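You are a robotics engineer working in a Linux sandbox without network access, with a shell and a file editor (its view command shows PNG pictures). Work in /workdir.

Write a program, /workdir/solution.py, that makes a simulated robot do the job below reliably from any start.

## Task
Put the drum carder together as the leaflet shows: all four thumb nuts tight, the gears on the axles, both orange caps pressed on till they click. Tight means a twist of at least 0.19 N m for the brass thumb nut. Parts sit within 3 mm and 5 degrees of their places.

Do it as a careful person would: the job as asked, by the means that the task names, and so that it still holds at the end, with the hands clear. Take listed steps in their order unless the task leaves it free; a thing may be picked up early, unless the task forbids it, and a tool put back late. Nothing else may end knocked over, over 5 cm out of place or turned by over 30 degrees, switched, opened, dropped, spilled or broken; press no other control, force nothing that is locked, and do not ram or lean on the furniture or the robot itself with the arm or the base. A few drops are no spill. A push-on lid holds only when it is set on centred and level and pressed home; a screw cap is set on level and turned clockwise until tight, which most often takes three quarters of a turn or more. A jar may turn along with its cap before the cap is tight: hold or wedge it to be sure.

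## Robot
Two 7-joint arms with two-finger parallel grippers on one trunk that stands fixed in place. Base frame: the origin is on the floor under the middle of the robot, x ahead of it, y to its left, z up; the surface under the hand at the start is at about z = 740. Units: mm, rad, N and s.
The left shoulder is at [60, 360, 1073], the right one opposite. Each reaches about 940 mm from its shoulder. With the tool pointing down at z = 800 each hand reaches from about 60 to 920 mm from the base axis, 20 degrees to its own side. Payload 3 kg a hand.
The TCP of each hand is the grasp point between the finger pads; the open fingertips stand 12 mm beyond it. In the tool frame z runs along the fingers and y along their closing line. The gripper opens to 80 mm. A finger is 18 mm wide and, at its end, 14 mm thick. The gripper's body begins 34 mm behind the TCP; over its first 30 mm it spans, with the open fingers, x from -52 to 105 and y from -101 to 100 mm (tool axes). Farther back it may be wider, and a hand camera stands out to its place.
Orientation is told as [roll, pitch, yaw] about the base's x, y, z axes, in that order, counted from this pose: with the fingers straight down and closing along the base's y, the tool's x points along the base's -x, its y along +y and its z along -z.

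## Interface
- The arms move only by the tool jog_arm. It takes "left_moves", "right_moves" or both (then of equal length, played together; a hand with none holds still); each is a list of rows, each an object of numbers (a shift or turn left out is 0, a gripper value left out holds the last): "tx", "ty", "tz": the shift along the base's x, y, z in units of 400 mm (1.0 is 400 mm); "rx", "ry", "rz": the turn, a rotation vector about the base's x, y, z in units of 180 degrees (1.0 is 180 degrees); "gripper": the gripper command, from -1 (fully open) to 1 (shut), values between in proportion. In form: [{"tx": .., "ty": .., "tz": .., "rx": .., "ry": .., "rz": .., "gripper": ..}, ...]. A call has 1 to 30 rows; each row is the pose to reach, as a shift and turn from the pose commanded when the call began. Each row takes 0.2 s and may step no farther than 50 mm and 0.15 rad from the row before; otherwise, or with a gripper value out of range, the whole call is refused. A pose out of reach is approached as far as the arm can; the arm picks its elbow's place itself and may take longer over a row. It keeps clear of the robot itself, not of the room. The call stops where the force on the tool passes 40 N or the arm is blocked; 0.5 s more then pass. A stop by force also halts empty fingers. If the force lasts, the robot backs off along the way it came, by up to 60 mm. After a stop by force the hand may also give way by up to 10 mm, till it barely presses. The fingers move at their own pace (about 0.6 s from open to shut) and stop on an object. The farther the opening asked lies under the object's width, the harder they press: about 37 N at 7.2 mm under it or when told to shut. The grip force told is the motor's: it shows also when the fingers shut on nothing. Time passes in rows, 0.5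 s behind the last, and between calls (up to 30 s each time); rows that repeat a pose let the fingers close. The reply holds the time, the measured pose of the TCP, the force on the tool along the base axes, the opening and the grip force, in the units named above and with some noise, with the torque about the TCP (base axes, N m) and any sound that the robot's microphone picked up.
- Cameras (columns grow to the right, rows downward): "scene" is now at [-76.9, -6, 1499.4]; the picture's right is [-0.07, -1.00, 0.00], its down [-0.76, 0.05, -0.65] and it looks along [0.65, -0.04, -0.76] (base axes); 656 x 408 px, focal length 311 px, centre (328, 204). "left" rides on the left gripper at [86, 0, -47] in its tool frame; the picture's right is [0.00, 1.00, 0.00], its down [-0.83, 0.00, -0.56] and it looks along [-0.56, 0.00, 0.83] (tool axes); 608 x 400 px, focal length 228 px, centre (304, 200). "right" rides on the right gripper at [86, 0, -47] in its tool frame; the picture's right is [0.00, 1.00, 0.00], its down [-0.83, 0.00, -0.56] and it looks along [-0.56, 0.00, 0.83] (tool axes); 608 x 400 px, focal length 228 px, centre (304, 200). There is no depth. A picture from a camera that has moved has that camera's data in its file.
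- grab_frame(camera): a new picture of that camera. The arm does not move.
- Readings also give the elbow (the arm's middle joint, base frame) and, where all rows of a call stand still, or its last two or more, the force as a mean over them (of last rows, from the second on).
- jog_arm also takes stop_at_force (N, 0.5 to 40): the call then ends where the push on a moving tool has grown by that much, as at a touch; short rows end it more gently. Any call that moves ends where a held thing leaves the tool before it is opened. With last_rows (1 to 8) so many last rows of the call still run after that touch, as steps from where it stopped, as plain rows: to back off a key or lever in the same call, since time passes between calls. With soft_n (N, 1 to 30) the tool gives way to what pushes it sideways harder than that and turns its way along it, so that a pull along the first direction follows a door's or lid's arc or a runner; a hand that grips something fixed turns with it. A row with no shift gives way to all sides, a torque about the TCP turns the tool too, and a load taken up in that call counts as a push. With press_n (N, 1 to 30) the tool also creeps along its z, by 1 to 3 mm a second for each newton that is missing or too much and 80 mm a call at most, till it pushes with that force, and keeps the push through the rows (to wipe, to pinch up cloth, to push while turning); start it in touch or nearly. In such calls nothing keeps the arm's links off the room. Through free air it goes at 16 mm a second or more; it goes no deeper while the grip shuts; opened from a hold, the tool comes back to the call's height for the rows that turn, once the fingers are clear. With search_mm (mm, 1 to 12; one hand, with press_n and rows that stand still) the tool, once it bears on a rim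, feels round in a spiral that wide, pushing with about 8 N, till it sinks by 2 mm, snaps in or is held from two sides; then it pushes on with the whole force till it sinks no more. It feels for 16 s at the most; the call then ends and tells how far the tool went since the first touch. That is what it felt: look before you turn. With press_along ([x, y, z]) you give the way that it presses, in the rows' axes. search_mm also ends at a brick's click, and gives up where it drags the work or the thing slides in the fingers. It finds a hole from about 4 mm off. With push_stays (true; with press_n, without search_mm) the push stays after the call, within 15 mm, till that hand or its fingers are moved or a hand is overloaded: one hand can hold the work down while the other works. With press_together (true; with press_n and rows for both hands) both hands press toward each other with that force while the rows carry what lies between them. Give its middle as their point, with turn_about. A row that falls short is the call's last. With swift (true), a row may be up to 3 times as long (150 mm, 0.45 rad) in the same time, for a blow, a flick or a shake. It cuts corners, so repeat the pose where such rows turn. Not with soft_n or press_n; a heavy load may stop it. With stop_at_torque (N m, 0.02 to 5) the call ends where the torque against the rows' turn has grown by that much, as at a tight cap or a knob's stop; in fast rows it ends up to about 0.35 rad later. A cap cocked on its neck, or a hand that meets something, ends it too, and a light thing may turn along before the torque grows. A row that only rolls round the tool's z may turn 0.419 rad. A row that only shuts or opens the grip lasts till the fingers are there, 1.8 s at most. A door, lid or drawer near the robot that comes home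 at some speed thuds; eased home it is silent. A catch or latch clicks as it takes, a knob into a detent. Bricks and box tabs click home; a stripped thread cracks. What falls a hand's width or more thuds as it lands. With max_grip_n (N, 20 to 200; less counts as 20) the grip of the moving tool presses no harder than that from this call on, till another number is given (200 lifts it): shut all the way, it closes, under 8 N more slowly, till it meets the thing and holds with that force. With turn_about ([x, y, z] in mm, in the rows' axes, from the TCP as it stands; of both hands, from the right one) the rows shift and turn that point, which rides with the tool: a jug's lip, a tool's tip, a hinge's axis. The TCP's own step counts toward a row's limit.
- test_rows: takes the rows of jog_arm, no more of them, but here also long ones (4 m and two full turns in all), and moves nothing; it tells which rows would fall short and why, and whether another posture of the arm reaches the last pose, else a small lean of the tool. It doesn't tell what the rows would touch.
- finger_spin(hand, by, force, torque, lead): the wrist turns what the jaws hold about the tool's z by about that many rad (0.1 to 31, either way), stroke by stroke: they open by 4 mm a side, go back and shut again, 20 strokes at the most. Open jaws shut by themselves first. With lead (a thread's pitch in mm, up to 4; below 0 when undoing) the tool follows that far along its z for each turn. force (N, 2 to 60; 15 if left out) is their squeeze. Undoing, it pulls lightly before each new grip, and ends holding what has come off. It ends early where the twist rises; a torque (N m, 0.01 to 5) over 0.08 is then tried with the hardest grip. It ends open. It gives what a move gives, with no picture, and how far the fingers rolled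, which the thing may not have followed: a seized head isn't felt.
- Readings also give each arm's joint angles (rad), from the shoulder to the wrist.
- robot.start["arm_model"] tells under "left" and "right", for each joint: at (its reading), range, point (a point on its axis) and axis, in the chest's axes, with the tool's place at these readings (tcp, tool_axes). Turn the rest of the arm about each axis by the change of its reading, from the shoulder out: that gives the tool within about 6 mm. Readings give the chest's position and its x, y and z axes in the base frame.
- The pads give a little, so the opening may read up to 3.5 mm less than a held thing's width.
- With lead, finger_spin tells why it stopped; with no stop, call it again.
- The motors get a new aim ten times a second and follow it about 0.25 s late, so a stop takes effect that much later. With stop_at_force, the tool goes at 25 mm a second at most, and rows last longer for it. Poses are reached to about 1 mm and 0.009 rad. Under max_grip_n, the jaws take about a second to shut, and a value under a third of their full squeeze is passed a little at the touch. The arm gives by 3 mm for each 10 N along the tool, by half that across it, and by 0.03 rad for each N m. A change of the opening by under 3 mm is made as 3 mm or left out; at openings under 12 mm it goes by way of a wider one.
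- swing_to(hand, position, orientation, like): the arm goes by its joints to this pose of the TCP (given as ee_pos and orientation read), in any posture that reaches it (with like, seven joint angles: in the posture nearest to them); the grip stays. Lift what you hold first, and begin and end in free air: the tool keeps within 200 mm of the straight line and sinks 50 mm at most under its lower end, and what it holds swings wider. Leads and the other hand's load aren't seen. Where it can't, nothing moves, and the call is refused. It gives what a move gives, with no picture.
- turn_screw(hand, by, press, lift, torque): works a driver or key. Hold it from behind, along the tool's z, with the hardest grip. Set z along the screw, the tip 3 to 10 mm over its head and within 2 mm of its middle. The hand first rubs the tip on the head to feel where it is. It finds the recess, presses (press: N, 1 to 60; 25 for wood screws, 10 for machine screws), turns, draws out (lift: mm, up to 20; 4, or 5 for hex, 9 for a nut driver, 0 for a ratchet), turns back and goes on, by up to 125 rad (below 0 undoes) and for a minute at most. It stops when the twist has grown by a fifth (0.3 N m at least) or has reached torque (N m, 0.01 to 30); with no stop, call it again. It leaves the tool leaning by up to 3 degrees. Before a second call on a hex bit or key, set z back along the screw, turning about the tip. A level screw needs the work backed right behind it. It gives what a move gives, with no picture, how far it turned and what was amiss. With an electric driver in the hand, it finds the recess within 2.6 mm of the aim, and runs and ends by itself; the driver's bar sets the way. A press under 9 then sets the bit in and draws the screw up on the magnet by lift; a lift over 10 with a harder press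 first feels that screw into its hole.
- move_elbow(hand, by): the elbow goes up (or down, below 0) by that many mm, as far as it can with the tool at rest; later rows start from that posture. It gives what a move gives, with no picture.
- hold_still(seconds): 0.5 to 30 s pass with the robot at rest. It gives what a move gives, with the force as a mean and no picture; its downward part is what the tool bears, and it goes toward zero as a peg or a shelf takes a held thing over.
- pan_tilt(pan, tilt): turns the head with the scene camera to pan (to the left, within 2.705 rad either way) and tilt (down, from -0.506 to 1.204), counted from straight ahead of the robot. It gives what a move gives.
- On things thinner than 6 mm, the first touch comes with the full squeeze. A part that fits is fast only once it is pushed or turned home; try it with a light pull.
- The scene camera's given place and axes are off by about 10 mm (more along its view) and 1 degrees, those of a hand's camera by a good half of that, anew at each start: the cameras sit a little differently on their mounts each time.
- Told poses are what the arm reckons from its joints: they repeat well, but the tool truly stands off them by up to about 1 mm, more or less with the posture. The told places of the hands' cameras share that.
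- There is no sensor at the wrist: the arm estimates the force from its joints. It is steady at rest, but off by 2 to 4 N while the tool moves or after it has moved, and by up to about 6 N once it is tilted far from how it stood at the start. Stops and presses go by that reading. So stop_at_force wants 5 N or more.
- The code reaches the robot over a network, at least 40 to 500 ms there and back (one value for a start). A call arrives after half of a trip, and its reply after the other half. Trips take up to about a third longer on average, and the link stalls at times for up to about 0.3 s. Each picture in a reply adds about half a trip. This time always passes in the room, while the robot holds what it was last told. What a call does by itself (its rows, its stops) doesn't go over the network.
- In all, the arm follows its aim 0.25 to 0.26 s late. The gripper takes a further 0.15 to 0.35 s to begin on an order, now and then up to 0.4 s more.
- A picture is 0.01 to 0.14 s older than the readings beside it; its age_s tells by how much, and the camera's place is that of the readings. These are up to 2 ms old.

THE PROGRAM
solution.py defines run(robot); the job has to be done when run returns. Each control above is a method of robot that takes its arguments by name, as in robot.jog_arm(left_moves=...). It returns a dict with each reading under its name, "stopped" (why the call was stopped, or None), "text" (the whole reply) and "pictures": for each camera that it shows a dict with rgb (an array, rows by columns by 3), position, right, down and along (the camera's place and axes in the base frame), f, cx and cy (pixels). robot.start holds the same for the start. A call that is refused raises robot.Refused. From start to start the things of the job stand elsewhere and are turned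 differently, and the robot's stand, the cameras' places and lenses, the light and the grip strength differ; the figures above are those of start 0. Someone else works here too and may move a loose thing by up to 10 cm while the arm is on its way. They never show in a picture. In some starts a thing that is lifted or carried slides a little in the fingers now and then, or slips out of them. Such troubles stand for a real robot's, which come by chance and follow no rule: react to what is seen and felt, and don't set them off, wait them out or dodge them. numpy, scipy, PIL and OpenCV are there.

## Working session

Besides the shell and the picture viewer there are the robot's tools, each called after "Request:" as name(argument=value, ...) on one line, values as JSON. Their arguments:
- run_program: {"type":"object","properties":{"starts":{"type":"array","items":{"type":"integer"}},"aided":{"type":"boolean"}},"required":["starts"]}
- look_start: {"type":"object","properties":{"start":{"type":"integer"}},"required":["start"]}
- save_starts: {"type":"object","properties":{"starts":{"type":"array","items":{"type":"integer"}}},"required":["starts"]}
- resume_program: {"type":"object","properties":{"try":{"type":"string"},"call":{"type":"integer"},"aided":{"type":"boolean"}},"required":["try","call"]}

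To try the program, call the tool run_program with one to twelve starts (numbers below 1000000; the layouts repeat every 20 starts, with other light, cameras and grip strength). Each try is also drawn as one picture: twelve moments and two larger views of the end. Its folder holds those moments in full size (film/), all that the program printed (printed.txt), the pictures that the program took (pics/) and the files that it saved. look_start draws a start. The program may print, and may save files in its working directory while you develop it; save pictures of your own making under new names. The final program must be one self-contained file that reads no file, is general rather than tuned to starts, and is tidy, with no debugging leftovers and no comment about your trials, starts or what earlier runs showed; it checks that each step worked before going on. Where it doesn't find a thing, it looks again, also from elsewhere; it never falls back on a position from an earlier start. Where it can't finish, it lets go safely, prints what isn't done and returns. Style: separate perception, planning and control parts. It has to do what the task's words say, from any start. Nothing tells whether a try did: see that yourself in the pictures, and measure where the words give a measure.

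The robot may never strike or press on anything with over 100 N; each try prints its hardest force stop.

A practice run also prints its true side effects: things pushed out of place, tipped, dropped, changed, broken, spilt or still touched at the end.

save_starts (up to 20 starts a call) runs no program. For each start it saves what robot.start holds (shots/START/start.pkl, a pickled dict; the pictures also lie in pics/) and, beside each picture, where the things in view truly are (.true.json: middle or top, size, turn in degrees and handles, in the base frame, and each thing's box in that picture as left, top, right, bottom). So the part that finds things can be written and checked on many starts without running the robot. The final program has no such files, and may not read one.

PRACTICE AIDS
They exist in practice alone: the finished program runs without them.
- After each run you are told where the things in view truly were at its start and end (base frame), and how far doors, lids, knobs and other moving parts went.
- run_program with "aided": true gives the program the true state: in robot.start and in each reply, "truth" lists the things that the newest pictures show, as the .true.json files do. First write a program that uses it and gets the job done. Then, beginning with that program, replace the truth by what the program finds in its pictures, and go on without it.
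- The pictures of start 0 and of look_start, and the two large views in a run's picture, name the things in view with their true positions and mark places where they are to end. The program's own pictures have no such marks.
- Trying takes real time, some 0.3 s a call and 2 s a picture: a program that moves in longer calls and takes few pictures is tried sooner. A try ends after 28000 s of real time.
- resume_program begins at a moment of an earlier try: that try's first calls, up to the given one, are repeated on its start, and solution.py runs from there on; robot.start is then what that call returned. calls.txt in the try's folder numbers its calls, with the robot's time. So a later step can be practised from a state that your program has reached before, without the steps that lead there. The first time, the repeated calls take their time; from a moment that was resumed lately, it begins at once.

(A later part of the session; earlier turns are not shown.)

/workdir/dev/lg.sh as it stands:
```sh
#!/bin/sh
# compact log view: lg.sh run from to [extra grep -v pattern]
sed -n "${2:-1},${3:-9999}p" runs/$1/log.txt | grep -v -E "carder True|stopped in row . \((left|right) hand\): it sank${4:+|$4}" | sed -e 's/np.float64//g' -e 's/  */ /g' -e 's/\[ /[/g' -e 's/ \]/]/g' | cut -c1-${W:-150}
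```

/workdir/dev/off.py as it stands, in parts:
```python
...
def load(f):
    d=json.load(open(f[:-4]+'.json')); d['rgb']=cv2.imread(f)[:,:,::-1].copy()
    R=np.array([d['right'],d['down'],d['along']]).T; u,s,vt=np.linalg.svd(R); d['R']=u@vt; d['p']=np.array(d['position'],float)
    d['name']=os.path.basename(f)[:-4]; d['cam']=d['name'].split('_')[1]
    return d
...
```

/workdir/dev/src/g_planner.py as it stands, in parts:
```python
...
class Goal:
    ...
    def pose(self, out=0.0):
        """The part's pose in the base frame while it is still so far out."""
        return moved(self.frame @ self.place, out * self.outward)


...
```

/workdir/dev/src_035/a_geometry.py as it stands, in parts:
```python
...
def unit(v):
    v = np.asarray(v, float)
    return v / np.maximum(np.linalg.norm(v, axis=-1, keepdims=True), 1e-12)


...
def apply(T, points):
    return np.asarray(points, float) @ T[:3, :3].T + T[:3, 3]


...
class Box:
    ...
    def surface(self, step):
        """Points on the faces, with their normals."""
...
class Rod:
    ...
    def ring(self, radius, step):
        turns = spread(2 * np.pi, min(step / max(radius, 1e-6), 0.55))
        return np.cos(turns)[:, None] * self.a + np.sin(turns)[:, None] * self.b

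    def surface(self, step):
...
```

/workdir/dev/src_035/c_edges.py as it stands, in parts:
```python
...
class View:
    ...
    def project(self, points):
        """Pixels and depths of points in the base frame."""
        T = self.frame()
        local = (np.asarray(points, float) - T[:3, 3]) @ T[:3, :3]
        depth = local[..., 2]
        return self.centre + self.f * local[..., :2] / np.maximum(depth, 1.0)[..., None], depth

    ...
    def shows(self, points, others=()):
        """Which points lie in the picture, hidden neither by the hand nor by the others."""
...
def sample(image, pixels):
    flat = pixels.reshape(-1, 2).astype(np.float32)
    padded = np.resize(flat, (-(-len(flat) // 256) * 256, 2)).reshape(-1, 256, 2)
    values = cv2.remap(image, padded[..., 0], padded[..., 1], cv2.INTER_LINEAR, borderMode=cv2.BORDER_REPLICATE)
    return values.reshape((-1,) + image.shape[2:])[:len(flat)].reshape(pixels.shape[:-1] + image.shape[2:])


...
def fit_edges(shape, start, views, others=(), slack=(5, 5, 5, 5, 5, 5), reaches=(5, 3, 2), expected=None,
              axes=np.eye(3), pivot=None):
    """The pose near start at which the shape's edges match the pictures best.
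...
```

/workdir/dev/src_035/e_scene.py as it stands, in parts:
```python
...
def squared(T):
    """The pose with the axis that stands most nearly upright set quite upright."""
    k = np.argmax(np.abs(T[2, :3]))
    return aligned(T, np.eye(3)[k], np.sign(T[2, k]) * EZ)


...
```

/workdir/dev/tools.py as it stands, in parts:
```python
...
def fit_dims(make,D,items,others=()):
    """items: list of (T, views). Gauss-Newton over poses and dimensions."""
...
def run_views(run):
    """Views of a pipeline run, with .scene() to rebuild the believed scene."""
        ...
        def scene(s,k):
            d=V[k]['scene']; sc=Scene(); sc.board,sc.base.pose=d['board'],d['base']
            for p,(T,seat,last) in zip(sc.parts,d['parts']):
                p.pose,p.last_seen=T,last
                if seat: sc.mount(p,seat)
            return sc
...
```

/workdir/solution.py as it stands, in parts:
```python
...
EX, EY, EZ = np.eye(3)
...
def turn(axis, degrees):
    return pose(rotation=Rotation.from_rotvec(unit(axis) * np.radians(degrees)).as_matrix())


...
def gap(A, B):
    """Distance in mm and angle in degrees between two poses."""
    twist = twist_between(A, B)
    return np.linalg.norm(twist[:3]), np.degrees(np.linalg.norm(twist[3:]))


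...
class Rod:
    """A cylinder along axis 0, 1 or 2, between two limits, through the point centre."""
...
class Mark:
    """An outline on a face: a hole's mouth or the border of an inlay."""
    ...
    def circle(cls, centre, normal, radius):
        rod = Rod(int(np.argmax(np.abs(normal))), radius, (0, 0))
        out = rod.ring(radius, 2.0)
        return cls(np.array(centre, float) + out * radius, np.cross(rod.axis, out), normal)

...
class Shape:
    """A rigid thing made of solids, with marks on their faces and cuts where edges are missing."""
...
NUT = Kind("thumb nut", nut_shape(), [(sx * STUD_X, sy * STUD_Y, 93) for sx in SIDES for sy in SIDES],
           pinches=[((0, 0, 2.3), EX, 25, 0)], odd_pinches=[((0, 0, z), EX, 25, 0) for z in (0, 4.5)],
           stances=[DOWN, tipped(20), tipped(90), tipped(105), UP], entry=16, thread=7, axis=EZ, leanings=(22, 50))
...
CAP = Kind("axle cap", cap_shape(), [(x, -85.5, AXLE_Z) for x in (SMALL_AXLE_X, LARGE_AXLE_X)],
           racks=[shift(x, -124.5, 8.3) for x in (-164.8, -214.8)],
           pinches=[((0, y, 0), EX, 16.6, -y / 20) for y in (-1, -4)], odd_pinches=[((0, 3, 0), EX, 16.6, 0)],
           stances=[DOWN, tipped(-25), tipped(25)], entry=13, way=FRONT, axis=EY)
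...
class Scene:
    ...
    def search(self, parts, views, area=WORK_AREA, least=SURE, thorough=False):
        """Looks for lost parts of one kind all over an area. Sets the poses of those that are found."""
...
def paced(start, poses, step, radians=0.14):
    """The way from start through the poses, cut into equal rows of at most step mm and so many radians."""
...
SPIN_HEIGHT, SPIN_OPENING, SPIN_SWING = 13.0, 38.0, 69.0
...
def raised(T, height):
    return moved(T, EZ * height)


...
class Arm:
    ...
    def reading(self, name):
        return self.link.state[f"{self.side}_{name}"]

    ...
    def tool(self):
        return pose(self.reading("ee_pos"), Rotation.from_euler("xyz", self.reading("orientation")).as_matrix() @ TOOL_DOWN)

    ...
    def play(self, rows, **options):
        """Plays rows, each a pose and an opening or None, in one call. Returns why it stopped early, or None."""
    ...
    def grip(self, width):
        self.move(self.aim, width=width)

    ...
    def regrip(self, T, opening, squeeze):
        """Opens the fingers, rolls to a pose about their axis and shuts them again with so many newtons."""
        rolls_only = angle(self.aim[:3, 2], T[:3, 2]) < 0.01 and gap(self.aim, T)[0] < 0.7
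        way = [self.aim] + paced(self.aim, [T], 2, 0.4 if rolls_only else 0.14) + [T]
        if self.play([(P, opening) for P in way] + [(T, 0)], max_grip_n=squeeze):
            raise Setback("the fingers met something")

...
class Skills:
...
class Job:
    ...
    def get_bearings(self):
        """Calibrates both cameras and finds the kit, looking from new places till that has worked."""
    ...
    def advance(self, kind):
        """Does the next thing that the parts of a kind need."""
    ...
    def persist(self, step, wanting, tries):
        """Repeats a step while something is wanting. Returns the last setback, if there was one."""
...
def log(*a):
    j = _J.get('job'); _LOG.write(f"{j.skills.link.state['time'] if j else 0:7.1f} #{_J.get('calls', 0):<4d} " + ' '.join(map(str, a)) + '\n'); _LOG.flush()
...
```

```bash
cd /workdir; sed -n '/^class View/,/^class EdgeSearch/p' dev/src/c_edges.py; sed -n '/^class Kind/,/^def tipped/p' dev/src/b_models.py | head -70
```

```text
class View:
    """One picture, with the place of its camera and of the hand that carries it."""

    def __init__(self, picture, camera, width=80.0):
        self.rgb = np.asarray(picture["rgb"], np.uint8)
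        self.told = pose(picture["position"], nearest_rotation(
            np.column_stack([picture["right"], picture["down"], picture["along"]])))
        self.f, self.centre = float(picture["f"]), np.array([picture["cx"], picture["cy"]]) - 0.5
        self.size = np.array(self.rgb.shape[1::-1])
        self.camera, self.tool, self.width = camera, self.told @ inverse(CAMERA_MOUNT), width
        self.carried, self.cache = [], {}

    def from_hand(self):
        """The same picture with the tool frame for its base frame."""
        view = copy.copy(self)
        view.told, view.tool, view.carried = CAMERA_MOUNT, np.eye(4), []
        return view

    def frame(self, error=None):
        return self.told @ (self.camera.slip if error is None else slipped(error))

    @property
    def eye(self):
        return self.frame()[:3, 3]

    def project(self, points):
        """Pixels and depths of points in the base frame."""
        T = self.frame()
        local = (np.asarray(points, float) - T[:3, 3]) @ T[:3, :3]
        depth = local[..., 2]
        return self.centre + self.f * local[..., :2] / np.maximum(depth, 1.0)[..., None], depth

    def rays(self, pixels, error=None):
        flat = (np.asarray(pixels, float) - self.centre) / self.f
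        return unit(np.concatenate([flat, np.ones_like(flat[..., :1])], -1) @ self.frame(error)[:3, :3].T)

    def at_height(self, pixels, z):
        rays = self.rays(pixels)
        return self.eye + rays * ((z - self.eye[2]) / np.minimum(rays[..., 2], -1e-3))[..., None]

    def contains(self, pixels, depth, margin=3):
        return (depth > 20) & ((pixels >= margin) & (pixels < self.size - 1 - margin)).all(-1)

    def remembered(self, name, make):
        if name not in self.cache:
            self.cache[name] = make()
        return self.cache[name]

    @property
    def tones(self):
        """Brightness and two colour differences, lightly smoothed, for finding edges."""
        def make():
            root = np.sqrt(self.rgb.astype(np.float32) + 12)
            r, g, b = cv2.split(root * (10 / np.median(root)))
            return cv2.merge([cv2.GaussianBlur((r + g + b) / 3, (0, 0), 0.5),
                              cv2.GaussianBlur(r - g, (0, 0), 0.7), cv2.GaussianBlur((r + g) / 2 - b, (0, 0), 0.7) * 0.7])
        return self.remembered("tones", make)

    def covered(self, things):
        """True where the picture shows one of the things, given as pairs of shape and pose."""
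        mask = np.zeros(self.rgb.shape[:2], np.uint8)
        for shape, T in things:
            for solid in shape.solids:
                pixels, depth = self.project(apply(T, solid.hull(300.0)))
                if depth.max() > 0 and np.abs(pixels).max() < 1e5:
                    cv2.fillConvexPoly(mask, cv2.convexHull(np.round(pixels).astype(np.int32)), 1)
        return cv2.dilate(mask, np.ones((7, 7), np.uint8)) > 0

    @property
    def own_hand(self):
        """True where the picture shows the fingers or the gripper's body."""
        hand = [finger_shape(round(self.width)), PALM_FACE]
        return self.remembered("hand", lambda: self.covered([] if self.tool is None else [(s, self.tool) for s in hand]))

    def shows(self, points, others=()):
        """Which points lie in the picture, hidden neither by the hand nor by the others."""
        pixels, depth = self.project(points)
        shown = self.contains(pixels, depth)
        columns, rows = np.round(pixels[shown]).astype(int).T
        shown[shown] = ~self.own_hand[rows, columns]
        eye = self.eye
        for shape, T in others:
            if shown.any():
                back = inverse(T)
                shown[shown] = ~shape.blocks(apply(back, points[shown]), apply(back, eye))
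        return shown


def sample(image, pixels):
    flat = pixels.reshape(-1, 2).astype(np.float32)
    padded = np.resize(flat, (-(-len(flat) // 256) * 256, 2)).reshape(-1, 256, 2)
    values = cv2.remap(image, padded[..., 0], padded[..., 1], cv2.INTER_LINEAR, borderMode=cv2.BORDER_REPLICATE)
    return values.reshape((-1,) + image.shape[2:])[:len(flat)].reshape(pixels.shape[:-1] + image.shape[2:])


# =====================================================================================
# Perception: fitting a shape to the edges in the pictures
# =====================================================================================

class EdgeSearch:
class Kind:
    """What is known of a part before it is seen."""
    name: str
    shape: Shape
    seats: list = ()            # its places in the carder
    racks: list = ()            # its poses on the board, if it has a rack
    pinches: list = ()          # where it can be held: point, closing axis, width and how much less well
    odd_pinches: list = ()      # further ones, good only for setting it right when it lies awry
    stances: list = ()          # its own directions that can point down when it is set on the bare board
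    entry: float = 0.0          # how far from its seat it first meets the studs, the walls or the axle
    way: tuple = UP             # the side from which it goes on
    early: float = 0.0          # how far short of its seat it may be let go
    thread: float = 0.0         # how far from its seat it has to be screwed on
    axis: np.ndarray = None     # the axis about which it looks and fits the same
    twins: list = ()            # other ways round in which it looks the same
    turns: list = ()            # other ways round in which it fits
    leanings: tuple = ()        # degrees by which it may lean on a step

    def resting_poses(self):
        sides = self.shape.resting_sides() + [tipped(lean) for lean in self.leanings]
        if self.axis is not None:
            sides = {round(float(side @ self.axis) * 8): side for side in sides}.values()
        return [self.standing(side) for side in sides]

    def standing(self, side):
        """The pose in which the part stands on the plane z = 0 with one of its own directions down."""
        T = aligned(np.eye(4), np.array(side, float), DOWN)
        return moved(T, -EZ * apply(T, self.shape.points)[:, 2].min())

    def spun(self, T):
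        """Poses that come to the same as T."""
        if self.axis is None:
            return [T]
        level = np.cross(EZ, T[:3, :3] @ self.axis)
        T = aligned(T, EX, np.sign(level @ T[:3, 0] + 1e-9) * level) if np.linalg.norm(level) > 0.02 else T
        return [T @ turn(self.axis, degrees) for degrees in range(0, 360, 10)]

    def nearest(self, T, reference):
        """Of the poses that look the same as T, the one that is turned least from the reference."""
        poses = [T @ twin for twin in [np.eye(4), *self.twins]]
        if self.axis is not None:
            poses = [pose(P[:3, 3], aligned(reference, self.axis, P[:3, :3] @ self.axis)[:3, :3]) for P in poses]
        return min(poses, key=lambda P: gap(P, reference)[1])

    def alike(self, A, B, mm=7, degrees=15):
        """Whether two poses come to nearly the same for this part."""
        return gap(A, B)[0] < mm and gap(A, self.nearest(B, A))[1] < degrees


def tipped(degrees):
```

```bash
cd /workdir; grep -n "SPIN_SWING\|SPIN_OPENING" dev/src/*.py | head -4; cat dev/build.sh; cat > dev/x_torque.py <<'E'

def _x_turn(self, arm, tool, height):
    def tz(): return round(float(np.array(arm.reading("torque")) @ arm.tool[:3, 2]), 3)
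    total = 0
    def stroke(degrees, pace, squeeze, limit, static):
        nonlocal height, total
        lower = max(0.0, height - degrees / 360)
        arm.regrip(raised(tool, height) @ turn(EZ, -degrees / 2), SPIN_OPENING - 5, squeeze)
        t0, w0, before = tz(), arm.width, arm.tool
        end = raised(tool, lower) @ turn(EZ, degrees / 2)
        stopped = arm.play([(P, None) for P in paced(arm.aim, [end], 2, pace) + [end] * (2 if static == 2 else 0)], stop_at_torque=limit)
        t1, w1, f1, g = tz(), arm.width, arm.force, arm.reading("grasp_force")
        done = gap(before, arm.tool)[1]; total += done; height = max(0.0, height - done / 360)
        t2 = None
        if static:
            arm.grip(SPIN_OPENING - 5); t2 = tz()
        log('X', 'run  ' if squeeze < 100 else 'PROBE', 'turns %.2f' % (total / 360), 'did %.0f' % done, 'stop' if stopped else '', 't', t0, t1, t2, 'd', t2 is not None and round(t1 - t2, 3), 'w', w0, w1, 'g', g, 'F', f1, 'all', arm.reading("torque"))
    for count in range(21):
        stroke(2 * SPIN_SWING, 0.3, 20, 0.6, count >= 14)
        if count in (1, 4, 8, 12) or count >= 14:
            stroke(25, 0.05, 200, 0.6, 1 + count % 2)
    for k in range(3):
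        stroke(25, 0.03, 200, 0.6, 1)
    for limit in (0.2, 0.25, 0.3, 0.35):
        stroke(25, 0.03, 200, limit, 1)
    log(self.link.state["text"][:900])
    raise TimeoutError("experiment over")
Skills.turn_till_tight = _x_turn
def _x_assemble(self):
    self.get_bearings()
    self.persist(lambda: self.advance(NUT), lambda: True, 5)
Job.assemble = _x_assemble
E
sh dev/build.sh dev/x_torque.py; tail -3 solution.py
cat > /tmp/capfit.py <<'E'
exec(open('/workdir/dev/tools.py').read())
import re
items=[]; stats=[]
for s in (400,402,403,404,405,406,407,410,416,417):
    V=run_views('035_start%d'%s); L=open('/workdir/runs/035_start%d/log.txt'%s).read().split('\n')
    on=False
    for l in L:
        if 'PLAN' in l: on='axle cap' in l
        m=re.search(r'follow \[.*r([\d.]+) v (\d+)',l)
        if on and m and not (s==402 and int(m[2])>250):
            k=int(m[2]); sc=V.scene(k+1); v=V[k]
            caps=[p.pose for p in sc.parts if p.kind is CAP and not p.seat and p.pose is not None]
            if not caps: continue
            T=min(caps,key=lambda T:np.linalg.norm(T[:3,3]-v.tool[:3,3]))
            if np.linalg.norm(T[:3,3]-v.tool[:3,3])<150: items.append((s,k,T,[V[k-1],v]))
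pickle.dump([(s,k,T) for s,k,T,_ in items],open('/tmp/capitems.pkl','wb')); print(len(items))
def make(D):
    return Shape([Rod(1, D['R'], (-8+D['c'], 8), colour="orange"), Rod(1,D['r'],(-8,-8+D['c']),colour="orange",ends=(-1,))], [Mark.circle((0, 8, 0), EY, D['b'])], step=2.0)
fit_dims(make,dict(R=8.3,r=6.9,c=1.8,b=5.3),[(T,vs) for s,k,T,vs in items[::2]][:24])
E
(OMP_NUM_THREADS=1 nohup nice python3 /tmp/capfit.py > /tmp/capfit.txt 2>&1 &)
```

```text
dev/src/g_planner.py:15:SPIN_HEIGHT, SPIN_OPENING, SPIN_SWING = 13.0, 38.0, 69.0
dev/src/g_planner.py:441:        options, swings = [], np.linspace(-1, 1, 7) * (SPIN_SWING + 6)
dev/src/g_planner.py:449:                options.append((cost + crowding(around.room_for_hand(stroke, SPIN_OPENING - 5)), side, tool))
dev/src/i_skills.py:15:RUN_DOWN = Stroke(2 * SPIN_SWING, 0.3, 20, 0.2)
cat /workdir/dev/src/*.py /workdir/dev/hooks.py ${1:-/dev/null} > /workdir/solution.py && python -c "import ast;ast.parse(open('/workdir/solution.py').read())"
    self.get_bearings()
    self.persist(lambda: self.advance(NUT), lambda: True, 5)
Job.assemble = _x_assemble
```

Request:
run_program(starts=[407,404,400])

```text
start 407: the program ran to its end; ended at 435 s after 186 calls; force stops 0; side effects: none; picture: runs/036_start407/film.png
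truly, at the start (base frame, mm): carder side wall middle [727.0, 182.0, 781.0], turned -18.0 degrees; green bearing rail middle [698.0, 96.0, 761.0], turned -18.0 degrees; carder side wall middle [712.0, 138.0, 781.0], turned -18.0 degrees; green bearing rail middle [686.0, 58.0, 761.0], turned -18.0 degrees; carder feed chute middle [541.0, 227.0, 769.0], turned -108.0 degrees; large carding drum middle [589.0, -299.0, 797.0], turned -108.0 degrees; small carding drum middle [405.0, -270.0, 777.0], turned -108.0 degrees; packer brush bar middle [500.0, 102.0, 759.0], turned -108.0 degrees; red drum guard middle [516.0, 154.0, 759.0], turned -108.0 degrees; large white gear middle [440.0, -81.0, 799.0], turned -108.0 degrees; black crank gear middle [395.0, -172.0, 787.0], turned -108.0 degrees; brass thumb nut middle [405.0, 86.0, 748.0], turned 96.0 degrees; brass thumb nut middle [495.0, -198.0, 754.0], turned -157.0 degrees; brass thumb nut middle [408.0, 193.0, 747.0], turned -141.0 degrees; brass thumb nut middle [461.0, 18.0, 754.0], turned -72.0 degrees; orange axle cap middle [599.0, 168.0, 755.0], turned -108.0 degrees
truly, at the end (base frame, mm): carder side wall middle [727.0, 182.0, 781.0], turned -18.0 degrees; green bearing rail middle [698.0, 96.0, 761.0], turned -18.0 degrees; carder side wall middle [712.0, 138.0, 781.0], turned -18.0 degrees; green bearing rail middle [686.0, 58.0, 761.0], turned -18.0 degrees; carder feed chute middle [541.0, 227.0, 769.0], turned -108.0 degrees; large carding drum middle [589.0, -299.0, 797.0], turned -108.0 degrees; small carding drum middle [405.0, -270.0, 777.0], turned -108.0 degrees; packer brush bar middle [500.0, 102.0, 759.0], turned -108.0 degrees; red drum guard middle [516.0, 154.0, 759.0], turned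 -108.0 degrees; large white gear middle [440.0, -81.0, 799.0], turned -108.0 degrees; black crank gear middle [395.0, -172.0, 787.0], turned -108.0 degrees; brass thumb nut middle [405.0, 86.0, 748.0], turned 96.0 degrees; brass thumb nut middle [495.0, -198.0, 754.0], turned -157.0 degrees; brass thumb nut middle [408.0, 193.0, 747.0], turned -141.0 degrees; brass thumb nut middle [637.0, -9.0, 860.0], turned 107.0 degrees; orange axle cap middle [599.0, 168.0, 755.0], turned -108.0 degrees
ution.py", line 2440, in screw_down
    self.skills.tighten(arm, part, seat, tool)
    ~~~~~~~~~~~~~~~~~~~^^^^^^^^^^^^^^^^^^^^^^^
  File "solution.py", line 2316, in tighten
    self.turn_till_tight(arm, tool, max(0.0, out - 1))
    ~~~~~~~~~~~~~~~~~~~~^^^^^^^^^^^^^^^^^^^^^^^^^^^^^^
  File "solution.py", line 2660, in _x_turn
    raise TimeoutError("experiment over")
TimeoutError: experiment over

start 404: the program ran to its end; ended at 541 s after 221 calls; force stops 0; side effects: none; picture: runs/036_start404/film.png
truly, at the start (base frame, mm): carder side wall middle [677.0, 282.0, 781.0], turned -18.0 degrees; green bearing rail middle [648.0, 196.0, 761.0], turned -18.0 degrees; carder side wall middle [662.0, 238.0, 781.0], turned -18.0 degrees; green bearing rail middle [636.0, 158.0, 761.0], turned -18.0 degrees; carder feed chute middle [382.0, 332.0, 765.0], turned 106.0 degrees; large carding drum middle [539.0, -199.0, 797.0], turned -108.0 degrees; small carding drum middle [355.0, -170.0, 777.0], turned -108.0 degrees; packer brush bar middle [450.0, 202.0, 759.0], turned -108.0 degrees; red drum guard middle [466.0, 254.0, 759.0], turned -108.0 degrees; large white gear middle [390.0, 19.0, 799.0], turned -108.0 degrees; black crank gear middle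 [345.0, -72.0, 787.0], turned -108.0 degrees; brass thumb nut middle [433.0, -26.0, 754.0], turned -86.0 degrees; brass thumb nut middle [369.0, 218.0, 751.0], turned 39.0 degrees; brass thumb nut middle [507.0, 319.0, 754.0], turned -126.0 degrees; brass thumb nut middle [353.0, 172.0, 752.0], turned -47.0 degrees; orange axle cap middle [549.0, 268.0, 755.0], turned -108.0 degrees
truly, at the end (base frame, mm): carder side wall middle [677.0, 282.0, 781.0], turned -18.0 degrees; green bearing rail middle [648.0, 196.0, 761.0], turned -18.0 degrees; carder side wall middle [662.0, 238.0, 781.0], turned -18.0 degrees; green bearing rail middle [636.0, 158.0, 761.0], turned -18.0 degrees; carder feed chute middle [382.0, 332.0, 765.0], turned 106.0 degrees; large carding drum middle [539.0, -199.0, 797.0], turned -108.0 degrees; small carding drum middle [355.0, -170.0, 777.0], turned -108.0 degrees; packer brush bar middle [450.0, 202.0, 759.0], turned -108.0 degrees; red drum guard middle [466.0, 254.0, 759.0], turned -108.0 degrees; large white gear middle [390.0, 19.0, 799.0], turned -108.0 degrees; black crank gear middle [345.0, -72.0, 787.0], turned -108.0 degrees; brass thumb nut middle [586.0, 91.0, 860.0], turned -167.0 degrees; brass thumb nut middle [369.0, 218.0, 751.0], turned 39.0 degrees; brass thumb nut middle [507.0, 319.0, 754.0], turned -126.0 degrees; brass thumb nut middle [353.0, 172.0, 752.0], turned -47.0 degrees; orange axle cap middle [549.0, 268.0, 755.0], turned -108.0 degrees
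ution.py", line 2440, in screw_down
    self.skills.tighten(arm, part, seat, tool)
    ~~~~~~~~~~~~~~~~~~~^^^^^^^^^^^^^^^^^^^^^^^
  File "solution.py", line 2316, in tighten
    self.turn_till_tight(arm, tool, max(0.0, out - 1))
    ~~~~~~~~~~~~~~~~~~~~^^^^^^^^^^^^^^^^^^^^^^^^^^^^^^
  File "solution.py", line 2660, in _x_turn
    raise TimeoutError("experiment over")
TimeoutError: experiment over

start 400: the program ran to its end; ended at 459 s after 189 calls; force stops 0; side effects: none; picture: runs/036_start400/film.png
truly, at the start (base frame, mm): carder side wall middle [727.0, 132.0, 781.0], turned -18.0 degrees; green bearing rail middle [698.0, 46.0, 761.0], turned -18.0 degrees; carder side wall middle [712.0, 88.0, 781.0], turned -18.0 degrees; green bearing rail middle [686.0, 8.0, 761.0], turned -18.0 degrees; carder feed chute middle [541.0, 177.0, 769.0], turned -108.0 degrees; large carding drum middle [589.0, -349.0, 797.0], turned -108.0 degrees; small carding drum middle [405.0, -320.0, 777.0], turned -108.0 degrees; packer brush bar middle [500.0, 52.0, 759.0], turned -108.0 degrees; red drum guard middle [516.0, 104.0, 759.0], turned -108.0 degrees; large white gear middle [440.0, -131.0, 799.0], turned -108.0 degrees; black crank gear middle [395.0, -222.0, 787.0], turned -108.0 degrees; brass thumb nut middle [396.0, 17.0, 748.0], turned -128.0 degrees; brass thumb nut middle [422.0, 87.0, 748.0], turned -174.0 degrees; brass thumb nut middle [419.0, 170.0, 747.0], turned 180.0 degrees; brass thumb nut middle [494.0, -218.0, 754.0], turned -161.0 degrees; orange axle cap middle [599.0, 118.0, 755.0], turned -108.0 degrees
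truly, at the end (base frame, mm): carder side wall middle [727.0, 132.0, 781.0], turned -18.0 degrees; green bearing rail middle [698.0, 46.0, 761.0], turned -18.0 degrees; carder side wall middle [712.0, 88.0, 781.0], turned -18.0 degrees; green bearing rail middle [686.0, 8.0, 761.0], turned -18.0 degrees; carder feed chute middle [541.0, 177.0, 769.0], turned -108.0 degrees; large carding drum middle [589.0, -349.0, 797.0], turned -108.0 degrees; small carding drum middle [405.0, -320.0, 777.0], turned -108.0 degrees; packer brush bar middle [500.0, 52.0, 759.0], turned -108.0 degrees; red drum guard middle [516.0, 104.0, 759.0], turned -108.0 degrees; large white gear middle [440.0, -131.0, 799.0], turned -108.0 degrees; black crank gear middle [395.0, -222.0, 787.0], turned -108.0 degrees; brass thumb nut middle [396.0, 17.0, 748.0], turned -128.0 degrees; brass thumb nut middle [422.0, 87.0, 748.0], turned -174.0 degrees; brass thumb nut middle [419.0, 170.0, 747.0], turned 180.0 degrees; brass thumb nut middle [636.0, -61.0, 860.0], turned 128.0 degrees; orange axle cap middle [599.0, 118.0, 755.0], turned -108.0 degrees
ution.py", line 2440, in screw_down
    self.skills.tighten(arm, part, seat, tool)
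    ~~~~~~~~~~~~~~~~~~~^^^^^^^^^^^^^^^^^^^^^^^
  File "solution.py", line 2316, in tighten
    self.turn_till_tight(arm, tool, max(0.0, out - 1))
    ~~~~~~~~~~~~~~~~~~~~^^^^^^^^^^^^^^^^^^^^^^^^^^^^^^
  File "solution.py", line 2660, in _x_turn
    raise TimeoutError("experiment over")
TimeoutError: experiment over
```

```bash
cd /workdir; cat /tmp/capfit.txt; for s in 407 404 400; do echo == $s; grep -E " X |HEARD|SETB" runs/036_start$s/log.txt | sed -e 's/.*X //' -e 's/  */ /g' -e 's/ all .*//' -e 's/turns //' -e 's/False//' -e 's/None//' | cut -c1-120; done
```

```text
83
R=8.25(0.02)  r=7.78(0.04)  c=0.26(0.06)  b=5.06(0.24) score 0.87
== 407
run 0.38 did 138 t -0.16 -0.14  d  w 25.5 25.5 g 16.2 F [ 0. -0.7 -0.3]
run 0.77 did 138 t -0.17 -0.23  d  w 25.2 24.7 g 15.7 F [-0.8 -2.4 -1. ]
PROBE 0.84 did 25 t -0.03 -0.19 -0.17 d -0.02 w 25.0 25.0 g 27.2 F [ 4.1 0.1 -0.5]
run 1.22 did 138 t 0.03 -0.08  d  w 25.5 25.5 g 16.2 F [ 0.3 -2.3 -0.6]
run 1.61 did 138 t -0.01 -0.01  d  w 25.0 24.7 g 15.8 F [-0.6 -2.4 -0.4]
run 1.99 did 138 t -0.14 -0.1  d  w 25.2 25.2 g 15.9 F [-1.4 -3. -1.2]
PROBE 2.06 did 25 t -0.09 -0.1 -0.1 d 0.0 w 25.2 25.2 g 27.3 F [ 0.5 0. -1.6]
run 2.44 did 138 t -0.01 -0.02  d  w 24.7 24.7 g 16.4 F [ 1.5 -0.6 -1. ]
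run 2.83 did 138 t -0.08 -0.09  d  w 25.2 25.2 g 16.6 F [ 0.1 2.3 -1.4]
run 3.21 did 138 t -0.18 -0.05  d  w 25.2 25.2 g 15.9 F [ 0.3 0.4 -1.9]
run 3.60 did 138 t -0.13 -0.08  d  w 25.2 25.0 g 15.9 F [-0.6 -0.1 -0.8]
PROBE 3.67 did 25 t -0.17 -0.09 -0.07 d -0.02 w 25.2 25.2 g 26.0 F [ 1.4 0.4 -0.3]
run 4.05 did 138 t -0.0 -0.08  d  w 25.2 25.2 g 16.2 F [-0.1 1.2 -0.1]
run 4.43 did 138 t -0.1 -0.14  d  w 25.0 25.0 g 15.5 F [ 1.8 0. -1. ]
run 4.82 did 138 t 0.03 -0.16  d  w 25.5 25.5 g 16.3 F [-1.3 0.6 -0.7]
run 5.20 did 138 t -0.13 -0.1  d  w 25.0 24.7 g 15.8 F [ 1.1 0.7 -1.5]
PROBE 5.27 did 25 t -0.14 -0.121 -0.111 d -0.01 w 25.0 25.0 g 27.2 F [-0.2 0.7 -1.8]
run 5.65 did 138 t -0.13 -0.07  d  w 25.5 25.5 g 16.1 F [ 0.4 1. -1.3]
run 6.04 did 138 t -0.06 -0.111 -0.081 d -0.03 w 24.7 25.2 g 17.3 F [ 1.1 0.9 -1.1]
PROBE 6.10 did 25 t -0.15 -0.18 -0.03 d -0.15 w 25.2 24.7 g 26.8 F [ 1.2 -0.8 -1.3]
run 6.49 did 138 t -0.14 -0.07 -0.1 d 0.03 w 25.5 25.0 g 14.9 F [ 1.5 1. -1. ]
PROBE 6.56 did 24 t -0.02 -0.37 -0.11 d -0.26 w 25.0 24.7 g 27.3 F [ 0. -0.3 -1.8]
run 6.94 did 138 t 0.01 -0.11 -0.1 d -0.01 w 25.5 25.0 g 14.9 F [ 0.8 0.1 -0.9]
PROBE 7.01 did 25 t -0.1 -0.371 -0.091 d -0.28 w 25.0 24.7 g 26.6 F [ 0. 0.1 -1.5]
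run 7.39 did 138 t -0.06 -0.12 -0.12 d 0.0 w 25.5 25.0 g 15.1 F [-2.6 -0.8 0. ]
PROBE 7.46 did 25 t -0.099 -0.4 -0.18 d -0.22 w 25.0 24.7 g 26.8 F [ 1.3 -0.7 -1.7]
run 7.84 did 138 t -0.15 -0.01 -0.07 d 0.06 w 25.5 25.0 g 14.8 F [-0.5 0.4 -2.1]
PROBE 7.91 did 25 t -0.031 -0.51 -0.2 d -0.31 w 25.0 24.7 g 27.2 F [ 0.6 -0.3 -1.4]
run 8.30 did 138 t -0.25 -0.181 -0.1 d -0.081 w 25.5 25.0 g 15.0 F [ 0.2 3.2 -1.8]
PROBE 8.36 did 24 t -0.09 -0.35 -0.11 d -0.24 w 25.0 24.7 g 26.9 F [ 0.9 0.7 -0.7]
run 8.75 did 138 t -0.05 -0.21 -0.231 d 0.021 w 25.5 25.0 g 15.4 F [ 0.6 4.2 -0.4]
PROBE 8.82 did 25 t -0.18 -0.34 -0.17 d -0.17 w 25.0 24.7 g 27.1 F [-1.7 1.7 -0.6]
PROBE 8.88 did 24 t -0.24 -0.43 -0.17 d -0.26 w 25.0 24.7 g 27.4 F [ 0.3 1.6 -1.6]
PROBE 8.95 did 25 t -0.12 -0.34 -0.14 d -0.2 w 25.0 24.7 g 26.9 F [ 0.6 0.5 -1.1]
PROBE 9.02 did 25 t -0.16 -0.36 -0.11 d -0.25 w 25.0 24.7 g 27.0 F [-0.3 0.7 -1.8]
PROBE 9.06 did 13 stop t -0.12 -0.08 -0.24 d 0.16 w 25.0 25.2 g 27.1 F [-0.3 1.5 -0.8]
PROBE 9.13 did 24 stop t -0.09 -0.13 -0.11 d -0.02 w 25.0 24.7 g 27.3 F [ 0.2 0.8 -0.8]
PROBE 9.19 did 25 t -0.11 -0.191 -0.021 d -0.17 w 25.0 24.7 g 26.3 F [-2.7 2.5 -1.6]
PROBE 9.26 did 25 t -0.16 -0.45 -0.22 d -0.23 w 25.0 24.7 g 26.9 F [-2. 2.4 -1.8]
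== 404
run 0.39 did 139 t 0.1 -0.05  d  w 25.2 25.2 g 20.6 F [-1.8 -3.6 -0.4]
run 0.77 did 138 t -0.1 0.119  d  w 25.2 25.2 g 20.8 F [-1.2 -3.8 0.7]
PROBE 0.84 did 25 t 0.061 -0.06 -0.07 d 0.01 w 24.5 24.5 g 34.8 F [ 1.6 -1. -0.4]
run 1.22 did 138 t -0.07 0.099  d  w 24.8 24.8 g 20.5 F [-2. -5.2 -0.8]
run 1.61 did 138 t -0.099 -0.111  d  w 25.2 25.2 g 21.1 F [-0.2 -2.9 -2. ]
run 1.99 did 138 t 0.04 0.01  d  w 24.5 24.5 g 20.2 F [-1.2 -0.9 1.1]
PROBE 2.06 did 25 t -0.15 -0.17 -0.029 d -0.141 w 24.5 24.5 g 35.0 F [-1.1 -0.6 1.5]
run 2.45 did 138 t 0.021 0.021  d  w 25.5 25.5 g 16.3 F [-2.4 0. -2. ]
run 2.83 did 138 t 0.041 -0.01  d  w 24.8 24.8 g 19.8 F [-0.7 -1.5 1.1]
run 3.21 did 138 t -0.02 -0.021  d  w 25.2 25.2 g 20.1 F [-0.9 -1.5 -2.1]
run 3.60 did 138 t -0.058 0.049  d  w 25.2 25.2 g 20.8 F [ 0.5 -1.1 -1.1]
PROBE 3.67 did 25 t -0.12 -0.01 -0.04 d 0.03 w 24.5 24.5 g 34.7 F [ 0.1 0.2 -0.7]
run 4.05 did 138 t 0.101 0.01  d  w 25.2 25.2 g 20.9 F [ 0. -1.8 -0.9]
run 4.44 did 138 t -0.01 0.079  d  w 25.2 25.2 g 20.2 F [-4.2 -1.8 -0.5]
run 4.82 did 138 t -0.088 0.06  d  w 24.8 24.8 g 20.6 F [-1.1 -0.7 -1. ]
run 5.20 did 138 t -0.109 0.05  d  w 25.2 25.2 g 21.0 F [-0.2 -0.7 -1. ]
PROBE 5.27 did 25 t 0.041 0.09 0.08 d 0.01 w 24.8 24.8 g 35.0 F [-0.2 -0.3 -0.9]
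run 5.66 did 138 t 0.022 -0.16  d  w 24.8 24.8 g 17.6 F [-0.2 -0.4 -1.5]
run 6.04 did 138 t -0.041 -0.19 -0.06 d -0.13 w 25.2 24.8 g 19.0 F [-1.8 0.1 0. ]
PROBE 6.11 did 25 t -0.079 -0.181 0.009 d -0.19 w 24.8 24.5 g 35.2 F [-0.5 -1.3 -1.1]
run 6.49 did 138 t 0.051 -0.08 -0.14 d 0.06 w 25.2 24.8 g 18.0 F [-1.7 -0.4 -1. ]
PROBE 6.56 did 25 t -0.129 -0.01 0.15 d -0.16 w 24.5 24.5 g 34.9 F [ 0.5 -0.7 -1. ]
run 6.95 did 138 t 0.101 0.04 0.04 d 0.0 w 25.2 24.8 g 18.2 F [ 1.4 2.4 -0.8]
PROBE 7.02 did 25 t -0.139 -0.2 -0.03 d -0.17 w 24.5 24.5 g 34.8 F [-1.7 0.7 -0.8]
run 7.40 did 138 t 0.001 -0.06 -0.05 d -0.01 w 25.2 24.8 g 18.8 F [-0.7 1.2 -1.5]
PROBE 7.47 did 25 t -0.029 -0.03 0.03 d -0.06 w 24.5 24.5 g 34.9 F [ 0.1 -1.3 0.5]
run 7.85 did 138 t 0.02 0.06 -0.01 d 0.07 w 25.2 24.8 g 19.5 F [-1.8 0.5 -1.6]
PROBE 7.92 did 25 t -0.019 -0.32 -0.16 d -0.16 w 24.5 24.5 g 34.7 F [-0.8 0.3 -0.2]
run 8.31 did 138 t -0.199 0.11 -0.241 d 0.351 w 25.2 24.8 g 19.3 F [-0.1 2.5 -1. ]
PROBE 8.37 did 25 t -0.109 -0.06 0.03 d -0.09 w 24.5 24.5 g 35.3 F [-0.9 -0.9 -1. ]
run 8.76 did 138 t 0.061 -0.051 -0.081 d 0.03 w 25.2 24.8 g 18.0 F [ 0.2 3.3 -0.8]
PROBE 8.83 did 25 t -0.17 -0.119 -0.06 d -0.059 w 24.5 24.5 g 35.5 F [-1.8 -0.4 -1.3]
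PROBE 8.90 did 25 t -0.089 -0.17 -0.04 d -0.13 w 24.5 24.5 g 35.2 F [-1.2 0.8 -0.2]
PROBE 8.96 did 25 t 0.02 -0.27 -0.16 d -0.11 w 24.5 24.5 g 34.8 F [-1.2 -0.3 -1.2]
PROBE 9.03 did 25 t -0.23 -0.23 -0.11 d -0.12 w 24.5 24.5 g 34.9 F [-1.3 -1.6 0.1]
PROBE 9.03 did 0 stop t -0.119 -0.219 -0.199 d -0.02 w 24.5 24.5 g 34.4 F [-1.8 -1.1 -2. ]
PROBE 9.03 did 0 stop t -0.219 0.11 0.11 d 0.0 w 24.5 24.5 g 35.5 F [-1.5 -0.5 -1.7]
PROBE 9.04 did 1 stop t 0.1 -0.16 -0.12 d -0.04 w 24.5 24.5 g 35.0 F [-1.5 -0.8 -1.9]
PROBE 9.10 did 25 t -0.27 -0.09 -0.02 d -0.07 w 24.5 24.5 g 34.9 F [-0.6 -0.2 -1.5]
== 400
run 0.38 did 138 t -0.041 0.029  d  w 25.4 25.4 g 18.6 F [-2.1 -0.9 2.2]
run 0.77 did 138 t -0.091 0.02  d  w 24.8 24.8 g 18.6 F [ 1.4 -5.4 2.1]
PROBE 0.84 did 25 t 0.019 0.001 -0.0 d 0.001 w 24.8 24.8 g 39.4 F [-0.1 -3.7 1.5]
run 1.22 did 138 t -0.02 0.019  d  w 25.4 25.4 g 18.4 F [-0.9 -4.7 2.7]
run 1.61 did 138 t -0.021 0.001  d  w 24.8 24.8 g 18.8 F [-1.8 -1.4 1.9]
run 1.99 did 138 t -0.01 -0.042  d  w 25.4 25.4 g 18.1 F [-1.5 -0.8 0.7]
PROBE 2.06 did 25 t -0.14 -0.001 -0.011 d 0.01 w 24.8 24.8 g 38.8 F [ 1.3 -0.9 0. ]
run 2.44 did 138 t 0.04 0.14  d  w 24.8 24.8 g 18.5 F [-3.9 1.7 2.8]
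run 2.83 did 138 t -0.059 -0.03  d  w 25.4 25.4 g 18.2 F [-0.8 1.4 1.3]
run 3.21 did 138 t -0.0 -0.031  d  w 25.1 24.8 g 17.4 F [0.4 0.2 2.5]
run 3.59 did 138 t -0.04 0.01  d  w 25.4 25.4 g 19.4 F [ 3. -0.2 1.3]
PROBE 3.66 did 25 t 0.05 -0.071 -0.071 d 0.0 w 24.8 24.8 g 39.2 F [ 1.1 -1.4 0.9]
run 4.04 did 138 t -0.02 0.0  d  w 24.8 24.8 g 18.8 F [ 2. -0.2 0.9]
run 4.43 did 138 t 0.03 -0.051  d  w 25.4 25.4 g 18.5 F [ 4.4 -4.1 1.7]
run 4.81 did 138 t 0.059 -0.001  d  w 25.1 24.8 g 18.1 F [ 2.2 -2. 1.9]
run 5.19 did 138 t -0.02 -0.02  d  w 25.4 25.4 g 19.1 F [-1.2 -1.2 1.5]
PROBE 5.26 did 25 t -0.03 -0.1 -0.08 d -0.02 w 24.8 24.8 g 38.9 F [ 0.8 -0.4 1.9]
run 5.65 did 138 t -0.05 -0.01  d  w 24.8 24.8 g 18.8 F [ 1.3 -1.7 -0.1]
run 6.03 did 138 t -0.039 -0.07 -0.1 d 0.03 w 25.1 25.1 g 18.7 F [ 2.4 -1.8 1.6]
PROBE 6.10 did 24 t -0.06 -0.37 -0.039 d -0.331 w 24.6 24.8 g 38.9 F [ 1.7 -2.3 0.4]
run 6.48 did 138 t 0.091 -0.1 -0.061 d -0.039 w 25.4 25.1 g 17.1 F [ 0.9 -0.5 2.6]
PROBE 6.55 did 25 t -0.1 -0.32 0.021 d -0.341 w 25.1 24.8 g 38.2 F [ 1.3 -2.1 0.7]
run 6.93 did 138 t -0.04 -0.11 0.01 d -0.12 w 25.4 25.1 g 17.4 F [ 0.5 -0.2 1.3]
PROBE 7.00 did 25 t 0.011 -0.271 0.07 d -0.341 w 25.1 24.8 g 38.9 F [ 0.8 -1.2 1.2]
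run 7.38 did 138 t -0.0 -0.08 0.02 d -0.1 w 25.4 25.1 g 17.8 F [3.6 0.2 3. ]
PROBE 7.44 did 21 stop t 0.03 -0.05 -0.04 d -0.01 w 25.1 24.6 g 39.1 F [-0.2 -1.6 0.7]
run 7.82 did 138 t -0.042 -0.169 0.02 d -0.189 w 25.4 25.1 g 17.1 F [ 4.3 -0.8 -0.4]
PROBE 7.89 did 24 t 0.009 -0.4 -0.071 d -0.329 w 25.1 24.6 g 38.6 F [ 0.4 -3.1 1.8]
run 8.27 did 138 t 0.009 -0.17 -0.05 d -0.12 w 25.4 25.1 g 18.0 F [ 0.1 -3.3 1.4]
PROBE 8.34 did 24 t 0.04 -0.269 0.011 d -0.28 w 25.1 24.8 g 39.4 F [ 1.4 -1.2 1.6]
run 8.72 did 138 t -0.021 -0.119 -0.039 d -0.08 w 25.4 25.1 g 18.3 F [ 4.1 -3.4 -1.7]
PROBE 8.79 did 25 t -0.03 -0.33 -0.02 d -0.31 w 25.1 24.8 g 38.9 F [ 4.7 -2.2 1.7]
PROBE 8.85 did 20 stop t 0.111 -0.139 -0.099 d -0.04 w 25.1 24.6 g 38.6 F [ 0.6 -3.4 0.9]
PROBE 8.92 did 24 t 0.031 -0.36 -0.011 d -0.349 w 25.1 24.8 g 39.0 F [ 2. -0.3 1. ]
PROBE 8.98 did 24 t -0.07 -0.37 0.01 d -0.38 w 25.1 24.6 g 39.3 F [ 0.6 -3.2 1.7]
PROBE 8.98 did 1 stop t -0.1 0.12 -0.099 d 0.219 w 25.1 25.1 g 38.8 F [ 0.9 -1.8 1.6]
PROBE 8.99 did 1 stop t -0.049 0.13 0.01 d 0.12 w 25.1 25.1 g 38.6 F [ 1. -0.9 1.6]
PROBE 9.04 did 18 stop t -0.031 -0.01 -0.03 d 0.02 w 25.1 24.6 g 38.7 F [ 1.3 -1.4 1.4]
PROBE 9.09 did 20 stop t -0.071 -0.04 -0.04 d 0.0 w 25.1 24.6 g 39.0 F [ 0.9 -2.5 0.3]
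```

```bash
cd /workdir; cat > /tmp/capv.py <<'E'
exec(open('/workdir/dev/tools.py').read())
I=pickle.load(open('/tmp/capitems.pkl','rb')); RV={}
def mk(r,c,b=5.2): return Shape([Rod(1, 8.3, (-8+c, 8), colour="orange"), Rod(1,r,(-8,-8+c),colour="orange",ends=(-1,))], [Mark.circle((0, 8, 0), EY, b)], step=2.0)
def mk2(r,c,b=5.2): return Shape([Rod(1, 8.3, (-8+c, 8), colour="orange",ends=(1,)), Rod(1,r,(-8,-8+c),colour="orange",ends=(-1,))], [Mark.circle((0, 8, 0), EY, b)], step=2.0)
M={'cur':CAP.shape,'B':mk(6.9,1.6),'B2':mk(7.2,1.0),'C':mk2(6.9,1.6),'C2':mk2(7.2,1.2)}
res={k:[] for k in M}; ev=[]
def ends(T,views):
    out=[]
    for v in views:
        for side in (1,-1):
            mid=apply(T,side*8*EY); facing=unit(v.eye-mid)@(side*T[:3,1])
            if facing>0.15 and v.shows(mid[None])[0]:
                disc=apply(T,Rod(1,1,(0,0)).ring(1,0.5)*2.2+side*8*EY)
                pts,nor=CAP.shape.solids[0].surface(3); side_pts=(np.abs(nor[:,1])<.5)&((unit(v.eye-apply(T,pts))*(nor@T[:3,:3].T)).sum(1)>0.4)
                red=lambda P: np.median(sample(v.rgb,v.project(P)[0])[:,0])
                if side_pts.any(): out.append((side,round(float(facing),2),round(float(red(disc)/red(apply(T,pts[side_pts]))),2)))
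    return out
for s,k,T in I:
    V=RV.setdefault(s,run_views('035_start%d'%s)); vs=[V[k-1],V[k]]
    ev+=ends(T,vs)
    for name,sh in M.items():
        f=fit_edges(sh,squared(T),vs,(),(6,6,3,12,12,10),(6,4,2))
        res[name].append((abs(np.degrees(np.arcsin(f.pose[2,1]))),f.score,f.pose[2,3]))
for name,r in res.items():
    r=np.array(r); print(name,'tilt pct',np.percentile(r[:,0],[50,80,95,100]),'score',np.percentile(r[:,1],[5,50]),'z',np.percentile(r[:,2],[5,50,95]))
ev=np.array(ev)
for side in (1,-1):
    for lo,hi in ((.15,.3),(.3,.5),(.5,1)):
        e=ev[(ev[:,0]==side)&(ev[:,1]>lo)&(ev[:,1]<=hi)]
        if len(e): print(side,lo,len(e),np.percentile(e[:,2],[0,10,50,90,100]))
E
OMP_NUM_THREADS=1 python3 /tmp/capv.py; grep -n "40 N" runs/035_start40[45]/log.txt | cut -c1-120;  W=140 sh dev/lg.sh 035_start405 140 172 "swing_to"
```

```text
cur tilt pct [ 8.45  9.06  9.39 10.29] score [0.81 0.86] z [754.98 755.65 756.43]
B tilt pct [11.21 12.04 12.77 13.77] score [0.74 0.81] z [755.16 755.72 756.75]
B2 tilt pct [ 9.64 10.39 10.99 12.02] score [0.78 0.85] z [755.2  755.73 756.71]
C tilt pct [1.84 3.36 4.5  6.22] score [0.68 0.88] z [755.07 755.98 756.97]
C2 tilt pct [1.45 2.51 3.76 4.56] score [0.83 0.91] z [755.1  755.91 757.11]
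1 0.15 25 [0.16 0.19 0.31 0.82 1.03]
1 0.5 6 [0.12 0.12 0.12 0.2  0.23]
-1 0.3 4 [0.78 0.78 0.79 0.84 0.86]
-1 0.5 126 [0.13 0.53 0.83 0.98 1.12]
runs/035_start404/log.txt:346: 1609.7 #811     stopped: stopped in row 11 (left hand): the force on the tool passed its 
runs/035_start405/log.txt:144:  477.4 #300     stopped: stopped in row 11 (right hand): the force on the tool passed its
 472.8 #297 follow [-1.5 0.1 0.2 6.9 -0.8 -0.3] r0.93 v 95
 474.3 #299 follow [-0.1 0. 0.6 -3.8 -2.1 0.2] r0.81 v 96
 477.4 #300 stopped: stopped in row 11 (right hand): the force on the tool passed its limit at 40 N (the readings are from after the stop); 
 479.8 #302 grip 13.5 err [-0.1 0.6 2.8 -0.2 0. -0.]
 496.2 #317 lined up [-0. -0.1 12.3 -0.2 0. 0.] F [1.5 0.9 -0.1]
 498.0 #318 letting go [-0. 0.2 1.8 -0.2 0. 0.] F [-0.5 0.6 2.8]
 504.6 #326 follow [-3.8 4.6 0.5 0.2 -0.2 -0.2] r0.99 v 103
 504.6 #326 == bearing rail
 504.6 #326 PLAN bearing rail left pick [-241 -262 130] y-45 l[36 35] o30 | put [-41 34 79] y-0 l[0 -40] short 16.0 bs None seat 
 517.0 #335 follow [1.7 -0.8 -0.5 -0.2 0.1 0.1] r0.97 v 105
 517.0 #335 !! SETBACK in travel : the left hand has no safe way
 517.0 #335 == bearing rail
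 517.0 #335 PLAN bearing rail left pick [-241 -260 129] y-45 l[35 35] o30 | put [-41 34 79] y-0 l[0 -40] short 16.0 bs None seat 
 523.0 #341 follow [0.1 0. -0. 0. -0. -0.3] r0.97 v 107
 523.0 #341 !! SETBACK in travel : the left hand has no safe way
 523.0 #341 == bearing rail
 523.0 #341 PLAN bearing rail left pick [-244 -257 125] y-45 l[43 42] o30 | put [-38 34 75] y-0 l[0 -30] short 16.0 bs None seat 
 528.3 #346 follow [0.2 -0. -0.4 -0.1 0.1 1.4] r0.98 v 109
 528.3 #346 !! SETBACK in travel : the left hand has no safe way
 528.3 #346 == bearing rail
 528.3 #346 PLAN bearing rail left pick [-241 -260 129] y-44 l[35 36] o30 | put [-41 34 79] y-0 l[0 -40] short 16.0 bs None seat 
 535.0 #352 follow [-0.2 0.2 0.3 0.1 -0.1 -1.4] r0.96 v 111
 535.0 #352 !! SETBACK in travel : the left hand has no safe way
 535.0 #352 == bearing rail
 535.0 #352 PLAN bearing rail right pick [-241 -260 129] y135 l[36 35] o30 | put [-41 34 79] y180 l[0 -40] short 16.0 bs None seat 
 547.2 #359 follow [-1.2 -1.4 0.7 -0.1 0.1 0.4] r0.93 v 113
```

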